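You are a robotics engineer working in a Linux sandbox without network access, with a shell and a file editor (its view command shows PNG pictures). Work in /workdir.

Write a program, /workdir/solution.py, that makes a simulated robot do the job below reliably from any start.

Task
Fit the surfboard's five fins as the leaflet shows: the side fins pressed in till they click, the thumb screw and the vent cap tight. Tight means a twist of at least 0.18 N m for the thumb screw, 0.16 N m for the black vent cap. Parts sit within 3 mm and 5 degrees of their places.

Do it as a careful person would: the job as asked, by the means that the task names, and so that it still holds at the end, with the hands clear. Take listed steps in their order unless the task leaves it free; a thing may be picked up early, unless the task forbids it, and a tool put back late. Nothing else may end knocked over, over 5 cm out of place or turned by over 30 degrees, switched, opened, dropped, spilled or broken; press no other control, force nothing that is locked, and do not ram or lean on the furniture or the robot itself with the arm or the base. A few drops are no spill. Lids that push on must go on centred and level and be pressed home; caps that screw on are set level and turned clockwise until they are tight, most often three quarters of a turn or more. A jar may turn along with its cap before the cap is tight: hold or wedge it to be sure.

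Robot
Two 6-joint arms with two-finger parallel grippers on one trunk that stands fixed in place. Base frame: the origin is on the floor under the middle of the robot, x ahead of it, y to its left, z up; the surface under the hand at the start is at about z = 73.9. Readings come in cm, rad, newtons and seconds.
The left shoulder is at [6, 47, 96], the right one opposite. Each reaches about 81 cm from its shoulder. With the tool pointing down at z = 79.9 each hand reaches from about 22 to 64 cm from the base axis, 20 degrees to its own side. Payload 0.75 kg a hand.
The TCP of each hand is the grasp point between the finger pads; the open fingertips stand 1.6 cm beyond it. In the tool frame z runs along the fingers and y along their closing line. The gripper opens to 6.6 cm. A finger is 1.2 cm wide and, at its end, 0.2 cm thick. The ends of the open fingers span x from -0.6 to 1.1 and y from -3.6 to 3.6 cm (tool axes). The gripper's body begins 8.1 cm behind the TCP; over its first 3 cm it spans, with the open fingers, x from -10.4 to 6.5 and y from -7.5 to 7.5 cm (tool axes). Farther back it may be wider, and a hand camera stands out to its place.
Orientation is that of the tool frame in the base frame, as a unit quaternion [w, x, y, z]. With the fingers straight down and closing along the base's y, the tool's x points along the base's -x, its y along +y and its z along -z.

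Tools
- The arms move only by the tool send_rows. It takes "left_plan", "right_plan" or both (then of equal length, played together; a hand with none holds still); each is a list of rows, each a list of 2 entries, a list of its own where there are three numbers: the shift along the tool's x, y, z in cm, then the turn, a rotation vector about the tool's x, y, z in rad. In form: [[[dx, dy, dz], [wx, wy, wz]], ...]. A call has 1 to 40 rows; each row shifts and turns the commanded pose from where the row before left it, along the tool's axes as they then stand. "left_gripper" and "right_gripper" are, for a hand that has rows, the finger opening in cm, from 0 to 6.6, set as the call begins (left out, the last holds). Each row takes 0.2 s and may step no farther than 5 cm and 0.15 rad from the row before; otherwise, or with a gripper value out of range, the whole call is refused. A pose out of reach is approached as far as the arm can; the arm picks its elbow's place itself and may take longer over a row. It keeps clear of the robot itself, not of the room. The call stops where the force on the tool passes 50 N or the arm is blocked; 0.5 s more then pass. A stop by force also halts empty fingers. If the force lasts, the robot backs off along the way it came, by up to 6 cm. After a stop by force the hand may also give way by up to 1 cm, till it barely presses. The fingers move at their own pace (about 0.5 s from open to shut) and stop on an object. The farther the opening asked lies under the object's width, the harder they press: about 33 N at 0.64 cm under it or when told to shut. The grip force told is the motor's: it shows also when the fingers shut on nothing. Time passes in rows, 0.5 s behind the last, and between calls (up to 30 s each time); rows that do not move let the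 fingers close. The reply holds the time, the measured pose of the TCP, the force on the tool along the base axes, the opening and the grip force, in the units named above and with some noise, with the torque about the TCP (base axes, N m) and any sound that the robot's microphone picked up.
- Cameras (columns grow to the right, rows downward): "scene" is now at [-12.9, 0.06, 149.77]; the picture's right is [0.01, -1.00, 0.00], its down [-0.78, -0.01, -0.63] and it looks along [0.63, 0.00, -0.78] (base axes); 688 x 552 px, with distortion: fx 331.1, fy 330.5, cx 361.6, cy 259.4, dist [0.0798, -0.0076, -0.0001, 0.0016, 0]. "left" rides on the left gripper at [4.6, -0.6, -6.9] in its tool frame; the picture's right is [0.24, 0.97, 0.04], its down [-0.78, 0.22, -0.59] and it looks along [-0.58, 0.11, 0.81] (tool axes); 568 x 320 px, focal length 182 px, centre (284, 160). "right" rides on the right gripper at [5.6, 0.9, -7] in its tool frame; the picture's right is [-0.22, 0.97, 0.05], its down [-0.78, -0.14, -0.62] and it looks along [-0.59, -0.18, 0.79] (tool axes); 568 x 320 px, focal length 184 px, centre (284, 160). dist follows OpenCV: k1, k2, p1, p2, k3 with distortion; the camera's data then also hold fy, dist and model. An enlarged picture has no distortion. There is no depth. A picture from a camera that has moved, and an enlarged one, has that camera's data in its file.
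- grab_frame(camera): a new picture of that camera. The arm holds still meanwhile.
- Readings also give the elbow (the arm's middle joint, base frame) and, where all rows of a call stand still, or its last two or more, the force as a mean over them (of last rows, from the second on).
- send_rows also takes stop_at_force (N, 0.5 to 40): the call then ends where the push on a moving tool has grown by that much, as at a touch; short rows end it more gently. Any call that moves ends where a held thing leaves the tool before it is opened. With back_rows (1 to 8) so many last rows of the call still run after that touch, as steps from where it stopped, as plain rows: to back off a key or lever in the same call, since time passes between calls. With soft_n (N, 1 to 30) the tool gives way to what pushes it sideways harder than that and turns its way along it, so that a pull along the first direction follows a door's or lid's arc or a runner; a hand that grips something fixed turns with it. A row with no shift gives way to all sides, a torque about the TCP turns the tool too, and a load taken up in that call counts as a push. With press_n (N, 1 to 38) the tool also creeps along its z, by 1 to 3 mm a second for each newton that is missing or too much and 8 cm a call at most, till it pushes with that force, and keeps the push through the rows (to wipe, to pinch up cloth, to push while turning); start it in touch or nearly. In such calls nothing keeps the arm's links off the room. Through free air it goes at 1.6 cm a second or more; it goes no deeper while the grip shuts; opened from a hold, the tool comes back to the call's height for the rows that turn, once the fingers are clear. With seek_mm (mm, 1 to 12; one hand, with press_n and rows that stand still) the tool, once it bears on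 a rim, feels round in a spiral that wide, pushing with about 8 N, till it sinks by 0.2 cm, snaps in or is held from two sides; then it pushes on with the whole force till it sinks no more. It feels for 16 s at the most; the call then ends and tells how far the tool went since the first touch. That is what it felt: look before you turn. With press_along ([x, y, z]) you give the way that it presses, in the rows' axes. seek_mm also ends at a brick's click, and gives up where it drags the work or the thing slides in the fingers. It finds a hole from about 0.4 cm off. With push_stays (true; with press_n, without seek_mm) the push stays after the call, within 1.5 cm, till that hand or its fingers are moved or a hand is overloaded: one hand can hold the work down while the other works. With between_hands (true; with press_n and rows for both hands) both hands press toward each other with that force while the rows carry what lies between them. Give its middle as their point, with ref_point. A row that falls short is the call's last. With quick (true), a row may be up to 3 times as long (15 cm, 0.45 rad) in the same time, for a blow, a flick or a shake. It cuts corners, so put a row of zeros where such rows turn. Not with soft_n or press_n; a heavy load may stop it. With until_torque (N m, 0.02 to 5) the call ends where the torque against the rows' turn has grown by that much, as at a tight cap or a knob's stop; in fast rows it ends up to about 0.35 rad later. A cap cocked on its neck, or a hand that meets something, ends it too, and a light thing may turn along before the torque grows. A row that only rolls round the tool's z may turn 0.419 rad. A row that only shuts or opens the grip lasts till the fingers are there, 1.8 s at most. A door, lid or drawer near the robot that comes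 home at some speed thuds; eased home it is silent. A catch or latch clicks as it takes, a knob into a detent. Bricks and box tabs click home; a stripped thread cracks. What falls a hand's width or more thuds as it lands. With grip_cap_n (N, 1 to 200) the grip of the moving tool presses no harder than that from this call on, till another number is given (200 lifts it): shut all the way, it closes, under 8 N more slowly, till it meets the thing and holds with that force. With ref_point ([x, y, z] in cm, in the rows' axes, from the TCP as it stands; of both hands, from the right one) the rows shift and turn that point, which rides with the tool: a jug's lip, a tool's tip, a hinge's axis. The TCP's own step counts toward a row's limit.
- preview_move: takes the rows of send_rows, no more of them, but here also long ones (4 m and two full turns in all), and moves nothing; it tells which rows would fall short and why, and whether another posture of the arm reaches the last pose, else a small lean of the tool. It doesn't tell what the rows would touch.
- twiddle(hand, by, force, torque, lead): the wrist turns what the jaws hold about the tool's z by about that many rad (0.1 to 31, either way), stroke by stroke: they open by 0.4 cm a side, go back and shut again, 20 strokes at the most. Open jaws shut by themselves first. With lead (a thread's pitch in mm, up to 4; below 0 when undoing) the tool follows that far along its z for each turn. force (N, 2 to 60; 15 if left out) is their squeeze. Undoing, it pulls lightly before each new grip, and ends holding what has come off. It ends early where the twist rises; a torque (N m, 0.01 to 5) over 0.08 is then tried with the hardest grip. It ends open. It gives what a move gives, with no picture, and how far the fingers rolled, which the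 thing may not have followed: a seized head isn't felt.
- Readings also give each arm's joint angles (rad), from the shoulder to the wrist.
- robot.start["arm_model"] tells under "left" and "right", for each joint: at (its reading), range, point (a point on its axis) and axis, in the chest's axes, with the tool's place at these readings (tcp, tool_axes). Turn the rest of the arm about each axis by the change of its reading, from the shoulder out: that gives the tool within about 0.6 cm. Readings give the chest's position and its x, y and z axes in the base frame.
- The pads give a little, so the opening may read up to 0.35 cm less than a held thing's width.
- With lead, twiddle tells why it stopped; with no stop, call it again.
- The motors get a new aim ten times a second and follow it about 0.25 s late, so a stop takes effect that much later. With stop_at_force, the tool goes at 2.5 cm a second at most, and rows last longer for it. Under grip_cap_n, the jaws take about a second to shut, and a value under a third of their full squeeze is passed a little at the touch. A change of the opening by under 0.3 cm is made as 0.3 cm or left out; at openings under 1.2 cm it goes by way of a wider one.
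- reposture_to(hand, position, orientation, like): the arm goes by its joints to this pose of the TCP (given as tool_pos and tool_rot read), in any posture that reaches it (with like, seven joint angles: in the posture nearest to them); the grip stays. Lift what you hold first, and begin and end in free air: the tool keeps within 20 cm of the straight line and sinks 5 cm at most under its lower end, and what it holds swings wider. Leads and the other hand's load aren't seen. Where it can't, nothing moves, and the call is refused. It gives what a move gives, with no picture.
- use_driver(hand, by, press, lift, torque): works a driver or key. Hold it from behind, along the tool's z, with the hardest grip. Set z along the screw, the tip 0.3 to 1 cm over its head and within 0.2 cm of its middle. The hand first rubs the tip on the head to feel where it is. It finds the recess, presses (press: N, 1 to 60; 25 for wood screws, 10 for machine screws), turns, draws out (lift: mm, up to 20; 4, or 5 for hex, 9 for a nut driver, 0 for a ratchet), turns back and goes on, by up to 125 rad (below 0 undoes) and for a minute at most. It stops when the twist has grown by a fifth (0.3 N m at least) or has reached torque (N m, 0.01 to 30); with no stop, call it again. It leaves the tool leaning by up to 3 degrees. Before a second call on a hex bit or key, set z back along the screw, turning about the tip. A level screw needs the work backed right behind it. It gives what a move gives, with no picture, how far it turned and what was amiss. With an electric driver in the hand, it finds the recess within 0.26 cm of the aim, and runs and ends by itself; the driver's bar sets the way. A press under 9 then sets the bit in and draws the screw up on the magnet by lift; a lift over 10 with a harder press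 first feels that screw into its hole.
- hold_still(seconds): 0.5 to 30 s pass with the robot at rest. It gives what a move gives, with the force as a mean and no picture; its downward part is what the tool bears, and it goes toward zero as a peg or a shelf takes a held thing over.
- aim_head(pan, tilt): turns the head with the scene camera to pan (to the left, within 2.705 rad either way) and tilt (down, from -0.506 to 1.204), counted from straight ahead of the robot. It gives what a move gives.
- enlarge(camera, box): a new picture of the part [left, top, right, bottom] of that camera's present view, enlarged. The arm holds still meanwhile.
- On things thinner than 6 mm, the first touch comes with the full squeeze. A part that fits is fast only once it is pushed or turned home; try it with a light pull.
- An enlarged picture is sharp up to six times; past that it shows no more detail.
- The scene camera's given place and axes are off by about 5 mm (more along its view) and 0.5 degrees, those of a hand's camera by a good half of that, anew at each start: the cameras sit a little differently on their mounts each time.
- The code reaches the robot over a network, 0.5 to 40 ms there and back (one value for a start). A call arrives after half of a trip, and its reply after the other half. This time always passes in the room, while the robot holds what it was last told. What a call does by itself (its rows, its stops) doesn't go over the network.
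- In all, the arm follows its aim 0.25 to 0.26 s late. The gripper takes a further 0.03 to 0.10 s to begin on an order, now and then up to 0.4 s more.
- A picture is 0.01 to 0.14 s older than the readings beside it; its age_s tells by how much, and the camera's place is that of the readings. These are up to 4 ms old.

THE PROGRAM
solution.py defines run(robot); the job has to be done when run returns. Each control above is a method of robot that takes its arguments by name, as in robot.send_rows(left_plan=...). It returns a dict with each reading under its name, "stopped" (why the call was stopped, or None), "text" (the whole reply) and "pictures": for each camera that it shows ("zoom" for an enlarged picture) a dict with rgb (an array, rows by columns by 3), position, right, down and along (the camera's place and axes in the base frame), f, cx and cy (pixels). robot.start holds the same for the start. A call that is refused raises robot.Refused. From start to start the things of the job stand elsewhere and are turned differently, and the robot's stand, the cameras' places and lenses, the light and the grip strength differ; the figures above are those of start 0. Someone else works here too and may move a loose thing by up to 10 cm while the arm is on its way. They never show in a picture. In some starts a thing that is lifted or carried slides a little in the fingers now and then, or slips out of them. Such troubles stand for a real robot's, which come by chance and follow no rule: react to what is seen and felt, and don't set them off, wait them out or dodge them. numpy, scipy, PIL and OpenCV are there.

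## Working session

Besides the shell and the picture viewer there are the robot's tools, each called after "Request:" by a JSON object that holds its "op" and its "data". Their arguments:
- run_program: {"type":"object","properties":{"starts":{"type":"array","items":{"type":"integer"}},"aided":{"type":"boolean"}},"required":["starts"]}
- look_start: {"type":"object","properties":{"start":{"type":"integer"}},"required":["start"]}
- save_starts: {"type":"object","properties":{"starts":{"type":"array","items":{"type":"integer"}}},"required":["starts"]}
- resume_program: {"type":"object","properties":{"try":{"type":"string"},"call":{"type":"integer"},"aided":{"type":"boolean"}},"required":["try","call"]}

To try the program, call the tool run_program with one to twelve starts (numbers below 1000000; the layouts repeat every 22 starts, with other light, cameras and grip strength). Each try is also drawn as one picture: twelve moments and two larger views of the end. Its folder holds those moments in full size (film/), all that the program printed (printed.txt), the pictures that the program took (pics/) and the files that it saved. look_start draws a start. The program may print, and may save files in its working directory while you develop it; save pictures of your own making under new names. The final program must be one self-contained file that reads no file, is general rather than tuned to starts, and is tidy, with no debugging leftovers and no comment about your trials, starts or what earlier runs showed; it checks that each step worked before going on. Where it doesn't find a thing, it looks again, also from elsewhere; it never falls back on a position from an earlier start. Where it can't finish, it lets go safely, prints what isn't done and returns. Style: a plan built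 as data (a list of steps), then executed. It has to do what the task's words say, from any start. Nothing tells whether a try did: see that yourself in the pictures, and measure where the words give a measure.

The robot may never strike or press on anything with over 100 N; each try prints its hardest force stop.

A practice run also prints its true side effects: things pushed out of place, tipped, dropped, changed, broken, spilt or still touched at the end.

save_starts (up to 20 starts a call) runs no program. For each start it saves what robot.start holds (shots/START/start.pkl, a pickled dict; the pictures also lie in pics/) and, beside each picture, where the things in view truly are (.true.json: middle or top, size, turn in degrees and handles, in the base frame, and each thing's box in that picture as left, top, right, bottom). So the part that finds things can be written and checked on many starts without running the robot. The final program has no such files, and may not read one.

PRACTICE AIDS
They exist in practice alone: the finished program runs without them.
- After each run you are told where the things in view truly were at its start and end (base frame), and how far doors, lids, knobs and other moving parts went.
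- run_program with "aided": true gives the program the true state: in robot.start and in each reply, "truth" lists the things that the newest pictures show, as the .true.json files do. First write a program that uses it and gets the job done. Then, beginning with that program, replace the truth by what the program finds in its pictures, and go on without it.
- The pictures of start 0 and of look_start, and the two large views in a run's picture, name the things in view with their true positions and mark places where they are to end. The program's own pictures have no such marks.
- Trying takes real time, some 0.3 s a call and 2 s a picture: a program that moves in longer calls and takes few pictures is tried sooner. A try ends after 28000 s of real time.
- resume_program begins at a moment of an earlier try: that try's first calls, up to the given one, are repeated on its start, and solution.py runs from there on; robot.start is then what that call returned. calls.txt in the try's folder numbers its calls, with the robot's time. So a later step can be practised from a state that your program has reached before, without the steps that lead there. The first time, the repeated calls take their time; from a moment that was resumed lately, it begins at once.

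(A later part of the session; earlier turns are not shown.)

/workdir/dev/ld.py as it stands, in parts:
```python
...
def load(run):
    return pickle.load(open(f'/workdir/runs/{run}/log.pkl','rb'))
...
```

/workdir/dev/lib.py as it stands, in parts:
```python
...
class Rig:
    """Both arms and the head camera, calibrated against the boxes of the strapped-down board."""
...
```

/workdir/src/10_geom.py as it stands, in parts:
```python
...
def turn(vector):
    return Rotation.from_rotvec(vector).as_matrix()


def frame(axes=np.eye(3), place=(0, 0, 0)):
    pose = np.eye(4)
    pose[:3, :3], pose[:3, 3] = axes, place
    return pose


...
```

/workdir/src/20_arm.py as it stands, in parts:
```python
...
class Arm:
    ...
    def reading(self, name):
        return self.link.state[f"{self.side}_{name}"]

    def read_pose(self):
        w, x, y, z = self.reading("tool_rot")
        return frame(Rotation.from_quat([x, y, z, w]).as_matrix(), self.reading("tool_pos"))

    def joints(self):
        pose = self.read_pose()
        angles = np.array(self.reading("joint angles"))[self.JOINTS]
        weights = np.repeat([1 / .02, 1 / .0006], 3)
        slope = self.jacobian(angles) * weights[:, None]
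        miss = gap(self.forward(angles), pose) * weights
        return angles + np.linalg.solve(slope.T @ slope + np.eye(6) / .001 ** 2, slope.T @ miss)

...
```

```bash
cd /workdir && ls runs/012_start15; cat runs/012_start15/printed.txt | cut -c1-600 | head -30; grep -n "twiddle" runs/012_start15/out.txt | cut -c1-500; sed -n '/#29[0-9]/,/#33[0-9]/p' runs/012_start15/out.txt | cut -c1-160 | head -50
```

```text
calls.txt
film
film.png
log.pkl
out.txt
pics
printed.txt
solution.py
n
    try: _run(SPY)
         ~~~~^^^^^
  File "solution.py", line 1265, in run
    for box in ('far rear','near rear','far front','near front'): fit(r,w,box)
                                                                  ~~~^^^^^^^^^
  File "solution.py", line 1221, in fit
    mouth,tilt=w.set_in(fin,box); dbg(box,'tilt',np.degrees(tilt),'local',g6(a.local),'inhand',g6(gap(g,inv(fin.seat))))
               ~~~~~~~~^^^^^^^^^
  File "solution.py", line 1065, in set_in
    raise Trouble(f"the {shape.title} does not go into its box")
<run_path>.Trouble: the yellow fin does not go into its box

40:#204 twiddle ['fingers rolled: 8.57', 'strokes: 8']
43:#206 twiddle ['fingers rolled: 3.316', 'strokes: 3', 'stopped: the grip shut on nothing']
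54:#254 twiddle ['fingers rolled: 9.599', 'strokes: 9']
57:#256 twiddle ['fingers rolled: 3.142', 'strokes: 2', 'stopped: the grip shut on nothing']
#296 f 1.50 [-0.02 -0.09 0.08][-0.2 0.1 -0.2] F [-2 -1 1]
#297 f 1.50 [ 0.03 -0.09 -0.06][-0.1 -0. -0.2] F [-4 -2 8]
#298 f 1.50 [ 0.17 -0.02 -0.07][-0.1 -0.4 0.2] F [-5 -4 10]
#299 f 1.50 [ 0.2 0.01 -0.07][-0.1 -0.5 -0.1] F [-1 -1 7]
#300 f 1.50 [ 0.21 0.02 -0.06][-0.1 -0.5 -0.1] F [-2 -2 7]
#364 f 1.50 [-0.08 -0.3 3.56][-0.2 0. -0.1] F [ 3 0 -1]
#365 f 1.50 [-0.21 -0.45 4.12][-0.7 0.3 -0. ] F [-1 -1 1]
#366 f 1.50 [0.1 0. ] [-0.24 -0.88 3.17][-2.4 0.5 0.1] F [ 4 -1 -2]
#367 f 1.50 [0.05 0.09] [-0.25 -0.66 3.05][-1.6 0.3 0. ] F [ 8 -1 -2]
#368 f 1.50 [-0.06 0.1 ] [-0.22 -0.31 4.43][-0.1 0.2 -0.1] F [-3 0 -1]
#369 f 1.50 [-0.13 0. ] [-0.2 -0.95 3.44][-2.4 0.4 0.2] F [ 4 -1 -1]
#370 f 1.50 [-0.07 -0.12] [ 0.01 -0.68 4.15][-1.2 0.3 -0.2] F [-4 1 0]
#371 f 1.50 [ 0.07 -0.13] [-0.03 -0.8 4.11][-1.5 0.3 -0.3] F [ 3 -1 -2]
#372 f 1.50 [ 0.15 -0. ] [-0.12 -0.89 3.1 ][-2.3 0.3 0.1] F [ 7 -2 -2]
#373 f 1.50 [0.08 0.14] [-0.26 -0.59 3.34][-1.3 0.2 0.1] F [ 4 0 -1]
#374 f 1.50 [-0.09 0.15] [-0.34 -0.77 2.76][-1.8 0.5 -0.1] F [-1 1 -1]
#375 f 1.50 [-0.18 0. ] [-0.1 0.1 3.7][0.9 0.1 0.1] F [-4 1 -1]
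#376 f 1.50 [-0.1 -0.17] [-0.05 -0.88 2.72][-2.1 0.4 -0. ] F [ 5 0 -2]
#377 f 1.50 [ 0.1 -0.17] [ 0.02 -0.7 2.71][-1.7 0.4 0.2] F [ 5 0 -1]
#378 f 1.50 [-0.07 -0.4 3.95][-0.4 0.2 -0.2] F [-4 0 1]
#379 f 0 [-0.19 -0.76 4.26][-1.4 0.5 -0.3] F [2 0 1]
#390 f 1.50 [-0.18 -0.77 3.35][-1.6 0.4 0.2] F [ 6 -1 -2]
#391 f 1.50 [-0.18 -0.77 3.35][-1.6 0.4 0.2] F [ 5 -1 -2]
#392 f 1.50 [0.15 0. ] [-0.19 -0.75 3.48][-1.6 0.3 0.2] F [-1 0 -3]
#393 f 1.50 [0.08 0.14] [-0.19 -0.76 3.48][-1.6 0.3 0.1] F [ 1 0 -2]
#394 f 1.50 [-0.09 0.15] [-0.17 -0.93 2.98][-2. 0.4 -0.1] F [ 6 -1 -2]
#395 f 1.50 [-0.19 0. ] [-0.13 -0.73 3.16][-1.4 0.2 -0. ] F [ 0 0 -2]
#396 f 1.50 [-0.1 -0.18] [-0. -0.76 3.16][-1.5 0.1 0.1] F [ 5 -1 -2]
#397 f 1.50 [ 0.11 -0.19] [ 0. -0.79 3.11][-1.6 0.1 0.1] F [ 6 -1 -2]
#398 f 1.50 [ 0.23 -0. ] [-0.07 -0.72 3.51][-1.1 0.2 -0.2] F [-2 0 -2]
#399 f 1.50 [0.12 0.21] [-0.18 -0.95 3.05][-2.1 0.2 0.1] F [ 7 -1 -2]
#400 f 1.50 [-0.13 0.22] [-0.24 -0.94 2.81][-1.9 0.3 -0. ] F [-1 0 -2]
#401 f 1.50 [-0.27 0. ] [-0.15 -0.83 3.03][-1.7 0.2 0.1] F [ 4 -1 -1]
#402 f 1.50 [-0.14 -0.25] [ 0.17 -0.84 3.28][-1.5 0.2 0.1] F [-2 0 -3]
#403 f 1.50 [ 0.15 -0.26] [ 0.21 -0.94 3. ][-1.7 0.2 -0.1] F [ 6 -2 -1]
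#404 f 1.50 [-0.06 -0.79 3.35][-1.3 0.2 -0. ] F [-2 0 -2]
#405 f 0 [-0.11 -0.68 4.42][-0.9 0.3 -0. ] F [-4 0 1]
#416 f 1.50 [-0.33 -1.34 4.18][-2.6 0.8 0. ] F [-2 1 -1]
#417 f 1.50 [-0.24 -1.13 4.61][-1.7 0.7 -0.1] F [-2 0 0]
#418 f 1.50 [0.15 0. ] [-0.32 -1.12 4.6 ][-1.7 0.6 -0.2] F [ 0 0 -1]
#419 f 1.50 [0.08 0.14] [-0.34 -1.11 4.6 ][-1.7 0.6 -0.2] F [-1 0 0]
#420 f 1.50 [-0.09 0.15] [-0.46 -1.41 2.93][-3.4 0.6 0.3] F [ 6 -1 -2]
#421 f 1.50 [-0.19 0. ] [-0.15 -0.51 4.96][ 0.2 0.1 -0. ] F [0 1 0]
#422 f 1.50 [-0.1 -0.18] [-0.11 -1.25 4.32][-2.4 0.4 0.2] F [ 2 -1 -1]
#423 f 1.50 [ 0.11 -0.19] [-0.06 -1.16 4.54][-2. 0.4 0.1] F [-1 0 0]
#424 f 1.50 [ 0.23 -0. ] [-0.19 -1.27 3.67][-2.6 0.4 0. ] F [ 4 -1 -1]
#425 f 1.50 [0.12 0.21] [-0.45 -0.59 5.05][-0.3 0.3 0.2] F [-2 1 1]
#426 f 1.50 [-0.13 0.22] [-0.42 -1.22 4.44][-2.1 0.5 -0.2] F [ 1 -1 0]
#427 f 1.50 [-0.27 0. ] [-0.08 -1.14 4.63][-1.7 0.4 -0.1] F [ 0 -1 -1]
#428 f 1.50 [-0.14 -0.25] [-0.09 -1.31 3.12][-3. 0.6 0.1] F [ 0 0 -3]
```

```bash
cd /workdir/dev && cat k1.py ld.py && python k1.py 012 left 288-312 | cut -c1-220
```

```text
from ld import *
import sys
L=load(sys.argv[1])
class R: start=L['start']
r=Rig(R); np.set_printoptions(formatter={'float':'{:6.1f}'.format})
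s=sys.argv[2]; a=r.arms[s]; lo,hi=map(int,sys.argv[3].split('-'))
r.link.state=dict(L['start']); C=a.read_pose(); q0=c0=a.joints()
for i,(name,kw,rep) in enumerate(L['log']):
    if name!='send_rows': continue
    r.link.state.update(rep)
    if s+'_plan' in kw:
        for d,w in kw[s+'_plan']: C=C@frame(turn(w),d)
        q=a.joints(); c=a.inverse(C)
        if lo<=i+1<=hi: print(i+1,len(kw[s+'_plan']),'dq',(q-q0)*1e3,'lead',(c-q)*1e3)
        q0=q
from lib import *
import pickle
np.set_printoptions(precision=3,suppress=True,linewidth=220)
def load(run):
    return pickle.load(open(f'/workdir/runs/{run}/log.pkl','rb'))
def pic(L,n,pose=None):
    name,kw,r=L['log'][n-1]
    d=dict(list(r['pictures'].values())[0]); d['rgb']=cv2.imdecode(d['rgb'],1)
    p=Picture(kw['camera'],d); p.n=n
    if pose is not None: p.pose=pose
    return p
def g6(v): return str(np.asarray(v[:3]).round(2)) + str(np.degrees(v[3:]).round(1))
def p6(M): return str(M[:3, 3].round(2)) + str(Rotation.from_matrix(M[:3, :3]).as_euler('ZYX', True).round(1))
def save(name,ims,cols=2,sc=1):
    ims=[np.nan_to_num(i).clip(0,255).astype(np.uint8) for i in ims]
    H=max(i.shape[0] for i in ims);W=max(i.shape[1] for i in ims)
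    ims=[cv2.copyMakeBorder(i,0,H-i.shape[0],0,W-i.shape[1],0) for i in ims]
    while len(ims)%cols: ims.append(ims[0]*0)
    im=np.vstack([np.hstack(ims[i:i+cols]) for i in range(0,len(ims),cols)])[...,::-1]
    if sc!=1: im=cv2.resize(im,None,fx=sc,fy=sc,interpolation=cv2.INTER_AREA)
    cv2.imwrite('/workdir/pics/'+name,im)
def draw(p,bodies,reach=None,sc=1):
    im=cv2.resize(p.rgb,None,fx=sc,fy=sc,interpolation=cv2.INTER_CUBIC).clip(0,255).astype(np.uint8)
    for b in bodies:
        pts,n=b.shape.outline(carry(inv(b.pose),p.pose[:3,3])); W=carry(b.pose,pts)
        ok=np.ones(len(W),bool)
        if reach: ok=find_edges(p,W,n@b.pose[:3,:3].T,reach,b.shape.fitting)[0]
        for u,o in zip(np.clip(p.project(W),-99,9999),ok): cv2.circle(im,tuple((((u+.5)*sc-.5)*16).astype(int)),14,(0,255,0) if o else (0,0,255),-1,cv2.LINE_AA,4)
    return imTraceback (most recent call last):
  File "/workdir/dev/k1.py", line 3, in <module>
    L=load(sys.argv[1])
  File "/workdir/dev/ld.py", line 5, in load
    return pickle.load(open(f'/workdir/runs/{run}/log.pkl','rb'))
                       ~~~~^^^^^^^^^^^^^^^^^^^^^^^^^^^^^^^^^^^^^
FileNotFoundError: [Errno 2] No such file or directory: '/workdir/runs/012/log.pkl'
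```

```bash
cd /workdir/dev && sed -i "s#return pickle.load(open(f'/workdir/runs/{run}/log.pkl','rb'))#import glob; return pickle.load(open(glob.glob(f'/workdir/runs/{run}*/log.pkl')[0],'rb'))#" ld.py && cat > k2.py <<'E'
from ld import *
import sys
L=load(sys.argv[1])
class R: start=L['start']
r=Rig(R); np.set_printoptions(formatter={'float':'{:6.3f}'.format})
s=sys.argv[2]; a=r.arms[s]; lo,hi=map(int,sys.argv[3].split('-'))
print(a.low,a.high,a.crook)
r.link.state=dict(L['start']); C=a.read_pose(); q0=c0=a.joints()
for i,(name,kw,rep) in enumerate(L['log']):
    if name not in('send_rows','twiddle'): continue
    r.link.state.update(rep)
    if s+'_plan' in kw or name=='twiddle':
        P=frame()
        for d,w in kw.get(s+'_plan',[]): P=P@frame(turn(w),d)
        q=a.joints()
        if lo<=i+1<=hi: print(i+1,len(kw.get(s+'_plan',[])),'q',q,'pos',np.array(a.reading('tool_pos')),'cmd',a.read_pose()[:3,:3]@P[:3,3],np.round(a.reading('contact_force')).astype(int),rep['stopped'])
        q0=q
E
python k2.py 012 left 286-366 | cut -c1-200
```

```text
[-2.954 -1.740  0.275 -2.934 -1.733 -2.934] [ 2.954  1.147  2.867  2.934  2.099  2.934] 0.19599470189601814
324 27 q [ 0.579  0.049  1.791  0.748  0.934  1.830] pos [37.410 13.430 103.160] cmd [40.336  3.137 -6.136] [-2  2  0] None
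327 6 q [ 0.630  0.124  1.770  0.812  0.849  1.789] pos [37.820 10.340 101.530] cmd [ 0.266 -3.164 -1.722] [-1  2  0] None
328 1 q [ 0.630  0.126  1.772  0.816  0.849  1.786] pos [37.800 10.320 101.400] cmd [-0.057  0.357 -0.423] [0 0 1] None
329 1 q [ 0.625  0.122  1.771  0.819  0.859  1.782] pos [37.780 10.470 101.610] cmd [-0.193  0.204  1.372] [ 4 -3 -1] None
330 2 q [ 0.624  0.125  1.778  0.825  0.851  1.777] pos [37.800 10.500 101.260] cmd [ 0.236 -0.078 -1.532] [0 0 2] None
331 8 q [ 0.714  0.254  1.748  0.874  0.726  1.752] pos [37.570  6.200 97.020] cmd [-0.173 -4.656 -3.754] [-2  3  0] None
334 1 q [ 0.713  0.257  1.742  0.875  0.728  1.748] pos [37.730  6.120 97.080] cmd [ 0.315  0.178  0.028] [-2  2  0] None
335 1 q [ 0.706  0.253  1.742  0.881  0.726  1.727] pos [38.010  6.290 97.350] cmd [-0.054  0.302  1.218] [ 4 -3 -1] None
336 2 q [ 0.711  0.259  1.742  0.878  0.726  1.738] pos [37.800  6.150 97.000] cmd [-0.449 -0.229 -1.630] [-2  1  1] None
337 1 q [ 0.709  0.255  1.745  0.886  0.729  1.726] pos [37.750  6.190 97.200] cmd [ 0.191  0.245  1.524] [ 4 -3 -1] None
338 1 q [ 0.705  0.254  1.748  0.877  0.728  1.737] pos [37.890  6.440 97.050] cmd [ 0.029  0.101 -0.177] [ 3 -3 -2] None
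339 1 q [ 0.708  0.255  1.752  0.887  0.724  1.729] pos [37.720  6.320 96.950] cmd [-0.228 -0.228 -1.365] [-1  1  1] None
340 4 q [ 0.709  0.255  1.753  0.886  0.724  1.731] pos [37.710  6.320 96.930] cmd [ 0.000  0.000  0.000] [0 2 2] None
344 4 q [ 0.710  0.190  1.635  0.760  0.850  1.909] pos [37.630  6.190 102.960] cmd [-0.072 -0.049  7.751] [ 1 -2 -4] None
345 12 q [ 0.186  0.936  0.377  0.762  1.561  1.840] pos [62.970 22.250 102.700] cmd [25.582 15.930 -0.555] [-7  1 -3] None
346 9 q [ 0.188  1.156  0.371  0.756  1.414  1.689] pos [65.940 21.810 89.770] cmd [ 2.816 -0.285 -12.965] [-6  1  0] None
349 3 q [ 0.178  1.149  0.394  0.775  1.400  1.655] pos [66.140 22.170 89.690] cmd [ 0.456  0.527  1.987] [ 3 -1 -1] None
350 2 q [ 0.179  1.148  0.370  0.778  1.409  1.672] pos [66.210 22.040 90.610] cmd [-0.112 -0.366  0.237] [-1  0 -2] None
351 3 q [ 0.179  1.148  0.333  0.779  1.426  1.678] pos [66.320 21.970 91.780] cmd [ 0.006  0.036  0.315] [-4  1 -1] None
352 6 q [ 0.181  1.146  0.402  0.778  1.398  1.658] pos [66.000 21.960 89.680] cmd [-0.147  0.027 -0.588] [10 -1 -2] None
353 3 q [ 0.178  1.166  0.317  0.771  1.440  1.690] pos [66.170 22.100 91.080] cmd [ 0.116  0.343 -0.603] [-5  1 -1] None
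354 5 q [ 0.181  1.129  0.396  0.780  1.405  1.655] pos [66.070 21.950 90.970] cmd [-0.069 -0.409  1.210] [ 1  0 -2] None
357 6 q [ 0.178  1.168  0.286  0.775  1.441  1.683] pos [66.480 22.000 92.040] cmd [ 0.322  0.339 -0.321] [-4  1  0] None
358 8 q [ 0.180  1.161  0.346  0.779  1.416  1.664] pos [66.300 21.950 90.590] cmd [-0.217 -0.292 -0.267] [ 6  0 -1] None
359 5 q [ 0.180  1.140  0.367  0.777  1.407  1.660] pos [66.320 21.990 91.200] cmd [ 0.083  0.058  0.979] [-1  0 -2] None
360 6 q [ 0.180  1.143  0.350  0.774  1.417  1.671] pos [66.340 22.000 91.530] cmd [-0.085  0.052 -1.183] [-6  2 -1] None
361 7 q [ 0.180  1.148  0.352  0.777  1.415  1.657] pos [66.330 21.980 91.210] cmd [ 0.013 -0.017 -0.047] [1 0 0] None
362 6 q [ 0.179  1.148  0.334  0.777  1.423  1.665] pos [66.370 21.980 91.760] cmd [ 0.084  0.052  1.066] [-3  0 -1] None
363 18 q [ 0.180  1.143  0.370  0.778  1.402  1.656] pos [66.360 21.920 90.980] cmd [-0.040 -0.017 -1.058] [3 0 0] None
364 3 q [ 0.179  1.143  0.319  0.774  1.468  1.712] pos [65.680 22.080 92.360] cmd [-0.525  0.289  1.569] [ 3  0 -1] None
365 3 q [ 0.179  1.151  0.281  0.769  1.495  1.741] pos [65.540 22.170 92.940] cmd [-0.312  0.027 -0.060] [-1 -1  1] None
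366 3 q [ 0.179  1.152  0.312  0.769  1.491  1.742] pos [65.290 22.210 91.920] cmd [-0.178 -0.259  0.869] [ 4 -1 -2] None
```

```bash
cd /workdir/dev && cat > k3.py <<'E'
from ld import *
import sys
L=load(sys.argv[1])
for n in map(int,sys.argv[2:]):
    name,kw,rep=L['log'][n-1]
    print(n,name,{k:v for k,v in kw.items() if 'plan' not in k},rep.get('left_tool_pos'),rep.get('left_width'),rep.get('clock'))
    for t in rep.get('truth') or []:
        if 'thumb' in t['name'] or 'vent' in t['name'] or 'cap' in t['name']: print('   ',{k:v for k,v in t.items() if k not in('box',)})
E
python k3.py 012 203 204 205 206 207 253 254 255 256 257 | cut -c1-420; sed -n '20,60p' ../runs/012_start15/out.txt | cut -c1-200
```

```text
203 send_rows {} [55.55, 26.75, 86.85] 2.24 274.5
    {'name': 'thumb screw', 'centre': [55.4, 27.2, 84.8], 'size': [2.4, 2.4, 3.1], 'yaw': 148.0, 'tilt': 1, 'foot_top_z': [83.2, 86.3]}
    {'name': 'black vent cap', 'centre': [47.0, 13.4, 85.4], 'size': [2.7, 2.7, 2.5], 'yaw': 35.0, 'tilt': 0, 'foot_top_z': [84.1, 86.6]}
204 twiddle {'hand': 'left', 'by': 12, 'torque': 0.22, 'lead': 1.0} [55.48, 26.86, 86.68] 5.61 336.8
    {'name': 'thumb screw', 'centre': [55.5, 27.4, 83.8], 'size': [2.4, 2.4, 3.1], 'yaw': 20.0, 'tilt': 0, 'foot_top_z': [82.3, 85.4]}
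    {'name': 'black vent cap', 'centre': [47.0, 13.4, 85.4], 'size': [2.7, 2.7, 2.5], 'yaw': 35.0, 'tilt': 0, 'foot_top_z': [84.1, 86.6]}
205 enlarge {'camera': 'scene', 'box': [213, 193, 328, 285]} None None None
    {'name': 'thumb screw', 'centre': [55.5, 27.4, 83.8], 'size': [2.4, 2.4, 3.1], 'yaw': 20.0, 'tilt': 0, 'foot_top_z': [82.3, 85.4]}
    {'name': 'black vent cap', 'centre': [47.0, 13.4, 85.4], 'size': [2.7, 2.7, 2.5], 'yaw': 35.0, 'tilt': 0, 'foot_top_z': [84.1, 86.6]}
206 twiddle {'hand': 'left', 'by': 12, 'torque': 0.22, 'lead': 1.0} [55.61, 26.87, 86.94] 0.0 386.6
    {'name': 'thumb screw', 'centre': [55.5, 27.4, 83.8], 'size': [2.4, 2.4, 3.1], 'yaw': -169.0, 'tilt': 0, 'foot_top_z': [82.2, 85.3]}
    {'name': 'black vent cap', 'centre': [47.0, 13.4, 85.4], 'size': [2.7, 2.7, 2.5], 'yaw': 35.0, 'tilt': 0, 'foot_top_z': [84.1, 86.6]}
207 enlarge {'camera': 'scene', 'box': [213, 193, 328, 285]} None None None
    {'name': 'thumb screw', 'centre': [55.5, 27.4, 83.8], 'size': [2.4, 2.4, 3.1], 'yaw': -169.0, 'tilt': 0, 'foot_top_z': [82.2, 85.3]}
    {'name': 'black vent cap', 'centre': [47.0, 13.4, 85.4], 'size': [2.7, 2.7, 2.5], 'yaw': 35.0, 'tilt': 0, 'foot_top_z': [84.1, 86.6]}
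253 send_rows {} [56.19, 40.23, 85.29] 2.51 435.8
    {'name': 'thumb screw', 'centre': [55.5, 27.4, 83.8], 'size': [2.4, 2.4, 3.1], 'yaw': -169.0, 'tilt': 0, 'foot_top_z': [82.2, 85.3]}
    {'name': 'black vent cap', 'centre': [56.1, 40.4, 83.5], 'size': [2.7, 2.7, 2.5], 'yaw': 45.0, 'tilt': 0, 'foot_top_z': [82.3, 84.8]}
254 twiddle {'hand': 'left', 'by': 12, 'torque': 0.2, 'lead': 1.0} [56.19, 40.19, 85.89] 3.99 499.8
    {'name': 'thumb screw', 'centre': [55.5, 27.4, 83.8], 'size': [2.4, 2.4, 3.1], 'yaw': -169.0, 'tilt': 0, 'foot_top_z': [82.2, 85.3]}
    {'name': 'black vent cap', 'centre': [56.1, 40.4, 83.3], 'size': [2.7, 2.7, 2.5], 'yaw': -140.0, 'tilt': 0, 'foot_top_z': [82.0, 84.6]}
255 enlarge {'camera': 'scene', 'box': [173, 191, 287, 283]} None None None
    {'name': 'thumb screw', 'centre': [55.5, 27.4, 83.8], 'size': [2.4, 2.4, 3.1], 'yaw': -169.0, 'tilt': 0, 'foot_top_z': [82.2, 85.3]}
    {'name': 'black vent cap', 'centre': [56.1, 40.4, 83.3], 'size': [2.7, 2.7, 2.5], 'yaw': -140.0, 'tilt': 0, 'foot_top_z': [82.0, 84.6]}
256 twiddle {'hand': 'left', 'by': 12, 'torque': 0.2, 'lead': 1.0} [56.46, 40.32, 86.08] 2.44 523.3
    {'name': 'thumb screw', 'centre': [55.5, 27.4, 83.8], 'size': [2.4, 2.4, 3.1], 'yaw': -169.0, 'tilt': 0, 'foot_top_z': [82.2, 85.3]}
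    {'name': 'black vent cap', 'centre': [56.1, 40.4, 83.2], 'size': [2.7, 2.7, 2.5], 'yaw': 39.0, 'tilt': 0, 'foot_top_z': [82.0, 84.5]}
257 enlarge {'camera': 'scene', 'box': [173, 191, 287, 283]} None None None
    {'name': 'thumb screw', 'centre': [55.5, 27.4, 83.8], 'size': [2.4, 2.4, 3.1], 'yaw': -169.0, 'tilt': 0, 'foot_top_z': [82.2, 85.3]}
    {'name': 'black vent cap', 'centre': [56.1, 40.4, 83.2], 'size': [2.7, 2.7, 2.5], 'yaw': 39.0, 'tilt': 0, 'foot_top_z': [82.0, 84.5]}
#186 f 1.50 [ 0.04 -0.05 -0.37][-0.3 0.2 -0.1] F [-4 2 8]
#187 f 1.50 [0.1 0. ] [-0.03 -0.09 -0.38][-0.3 0.3 -0.2] F [-4 1 6]
#188 f 1.50 [0.05 0.09] [-0.05 -0.09 -0.38][-0.2 0.3 -0.1] F [-3 2 5]
#189 f 1.50 [-0.06 0.1 ] [-0.06 -0.12 -0.39][-0. 0.5 0.2] F [ 1 0 11]
#190 f 1.50 [-0.13 0. ] [-0.08 -0.11 -0.38][-0. 0.5 0.2] F [ 5 -1 11]
#191 f 1.50 [-0.07 -0.12] [-0.07 -0.12 -0.38][-0.1 0.5 0.3] F [ 2 0 11]
#192 f 1.50 [ 0.07 -0.13] [-0.09 -0.11 -0.38][-0.3 0.4 0.1] F [-4 2 8]
#193 f 1.50 [ 0.15 -0. ] [-0.1 -0.12 -0.37][-0.3 0.4 -0.2] F [-7 3 7]
#194 f 1.50 [0.08 0.14] [-0.12 -0.14 -0.38][-0.2 0.6 -0.1] F [ 0 0 12]
#195 f 1.50 [-0.09 0.15] [-0.12 -0.15 -0.36][-0.3 0.8 0.1] F [ 5 -2 11]
#196 f 1.50 [-0.18 0. ] [-0.12 -0.12 -0.37][-0.6 0.6 0.2] F [ 5 -1 11]
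#197 f 1.50 [-0.1 -0.17] [-0.12 -0.11 -0.38][-0.6 0.7 -0. ] F [-2 2 9]
#198 f 1.50 [ 0.1 -0.17] [-0.14 -0.13 -0.37][-0.3 0.6 -0.1] F [-6 3 7]
#199 f 1.50 [-0.14 -0.13 -0.37][-0.3 0.6 -0.1] F [-1 0 7]
inhand [-0.15 -0.01 1.25][ 72.7 0.4 -179.9] [-0.09 0.08 0.05][-0. -0. -0.]
#200 f 2 [-0.15 -0.12 -0.38][-0.3 0.7 -0. ] F [ 0 0 11]
#201 f 2 [-0.15 -0.13 -0.36][-0.3 0.6 0.1] F [-4 2 5]
#202 f 4 [-0.16 -0.14 -0.38][-0.3 0.7 0.1] F [ 1 0 12]
#203 f 4 [-0.16 -0.15 -0.36][-0.3 0.7 0.1] F [ 1 0 12]
[([55.4, 27.2, 84.8], 148.0, 1, [83.2, 86.3]), ([46.9, 10.5, 84.0], -3.0, 0, [82.8, 85.2])]
#204 twiddle ['fingers rolled: 8.57', 'strokes: 8']
0.50 [ 0.4 0.7 1.17 -0.03 1.24 -2.5 ] 5.61
[([55.5, 27.4, 83.8], 20.0, 0, [82.3, 85.4])]
#206 twiddle ['fingers rolled: 3.316', 'strokes: 3', 'stopped: the grip shut on nothing']
0.23 [ 0.39 0.7 1.15 -0.02 1.25 -0.69] 0.00
[([55.5, 27.4, 83.8], -169.0, 0, [82.2, 85.3])]
inhand [ 0.05 -0.09 1.05][112.6 0.3 179.5]
#249 f 1.50 [-0.02 0.03 -0.47][ 0.1 -0.2 -0. ] F [0 0 2]
inhand [0.01 0.04 1.07][112.5 0.4 179.4] [-0.05 -0.12 0.05][-0. 0. -0.1]
#250 f 2 [-0.02 0. -0.67][-0. -0.2 -0.2] F [ 0 -1 7]
#251 f 2 [-0.02 -0.01 -0.67][-0.2 -0.1 -0.2] F [ 0 0 13]
#252 f 4 [-0.02 -0.02 -0.68][-0.2 -0.1 -0. ] F [-2 0 15]
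#253 f 4 [-0.02 -0.02 -0.68][-0.2 -0.1 -0. ] F [-2 -1 15]
[([56.1, 40.4, 83.5], 45.0, 0, [82.3, 84.8])]
#254 twiddle ['fingers rolled: 9.599', 'strokes: 9']
0.07 [ 0.14 0.62 1.33 -0.01 1.16 -2.58] 3.99
[([56.1, 40.4, 83.3], -140.0, 0, [82.0, 84.6])]
#256 twiddle ['fingers rolled: 3.142', 'strokes: 2', 'stopped: the grip shut on nothing']
-0.12 [ 0.14 0.62 1.32 -0.02 1.16 0.56] 2.44
[([56.1, 40.4, 83.2], 39.0, 0, [82.0, 84.5])]
#296 f 1.50 [-0.02 -0.09 0.08][-0.2 0.1 -0.2] F [-2 -1 1]
```

```bash
cd /workdir && sed -n '1,3p;202,208p' runs/012_start15/calls.txt | cut -c1-200; cd dev; cat show.py; python show.py 012 150-258 | cut -c1-260
```

```text
1 5.2 s send_rows
2 8.9 s send_rows
3 10.1 s aim_head
202 273.4 s send_rows
203 274.5 s send_rows
204 336.8 s twiddle
205 336.8 s enlarge
206 386.6 s twiddle
207 386.6 s enlarge
208 388.2 s send_rows
from ld import *
import sys
# show.py run cols scale fit-indices...   (no indices: list the fits)
L=load(sys.argv[1]); F=L['fits']
def shape(b):
    if b[0]=='Boxes': return Boxes(b[2])
    if b[0]=='Block': return Block(b[2])
    if b[0]=='Knob': return Knob(b[1],b[2])
    return Fin(b[1].strip('!'),b[2],'!' in b[1])
if __name__=='__main__':
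  if len(sys.argv)<4:
    lo,hi=map(int,sys.argv[2].split('-')) if len(sys.argv)>2 else (0,9999)
    for i,f in enumerate(F):
        if lo<=f['n']<=hi: print(i,'#%d'%f['n'],[p[1][0] for p in f['pics']],[(b[1] or b[0],{k[0]:round(float(v),2) for k,v in b[6].items()}) for b in f['bodies']])
  else:
    ims=[]
    for a in sys.argv[4:]:
        if a[0]=='#': p=pic(L,int(a[1:])); im=p.rgb.astype(np.uint8); cv2.putText(im,a,(3,16),0,.6,(255,0,255),2); ims.append(im); continue
        first=a.endswith('s'); i=int(a.rstrip('s')); f=F[i]
        for n,cam,before,after in f['pics']:
            im=draw(pic(L,n,before if first else after),[Body(shape(b),b[3] if first else b[4]) for b in f['bodies']],f['reaches'][0 if first else -1]); cv2.putText(im,'%s #%d'%(a,n),(3,16),0,.6,(255,0,255),2); ims.append(im)
    save('a.png',ims,int(sys.argv[2]),float(sys.argv[3]))
48 #151 ['s', 'l'] [('screw', {'s': 0.93, 'l': 0.73}), ('Boxes', {'s': 0.27, 'l': 0.19})]
49 #159 ['s', 'l'] [('screw', {'s': 0.89, 'l': 0.69}), ('Boxes', {'s': 0.23, 'l': 0.19})]
50 #167 ['s', 'l'] [('screw', {'s': 0.93, 'l': 0.65}), ('Boxes', {'s': 0.21, 'l': 0.19})]
51 #182 ['s', 'l'] [('screw', {'s': 0.81, 'l': 0.25}), ('Boxes', {'s': 0.55, 'l': 0.29})]
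52 #214 ['s', 'l'] [('vent', {'s': 1.0, 'l': 1.0}), ('Boxes', {'s': 0.29, 'l': 0.45})]
53 #222 ['s', 'l'] [('vent', {'s': 1.0, 'l': 1.0}), ('Boxes', {'s': 0.26, 'l': 0.42})]
54 #230 ['s', 'l'] [('vent', {'s': 1.0, 'l': 0.94}), ('Boxes', {'s': 0.25, 'l': 0.36})]
55 #244 ['s', 'l'] [('vent', {'s': 0.83, 'l': 0.33}), ('Boxes', {'s': 0.44, 'l': 0.08})]
```

```bash
cd /workdir/dev; python show.py 012 2 1 50 51 '#205' '#257'
```

```text
(no output)
```

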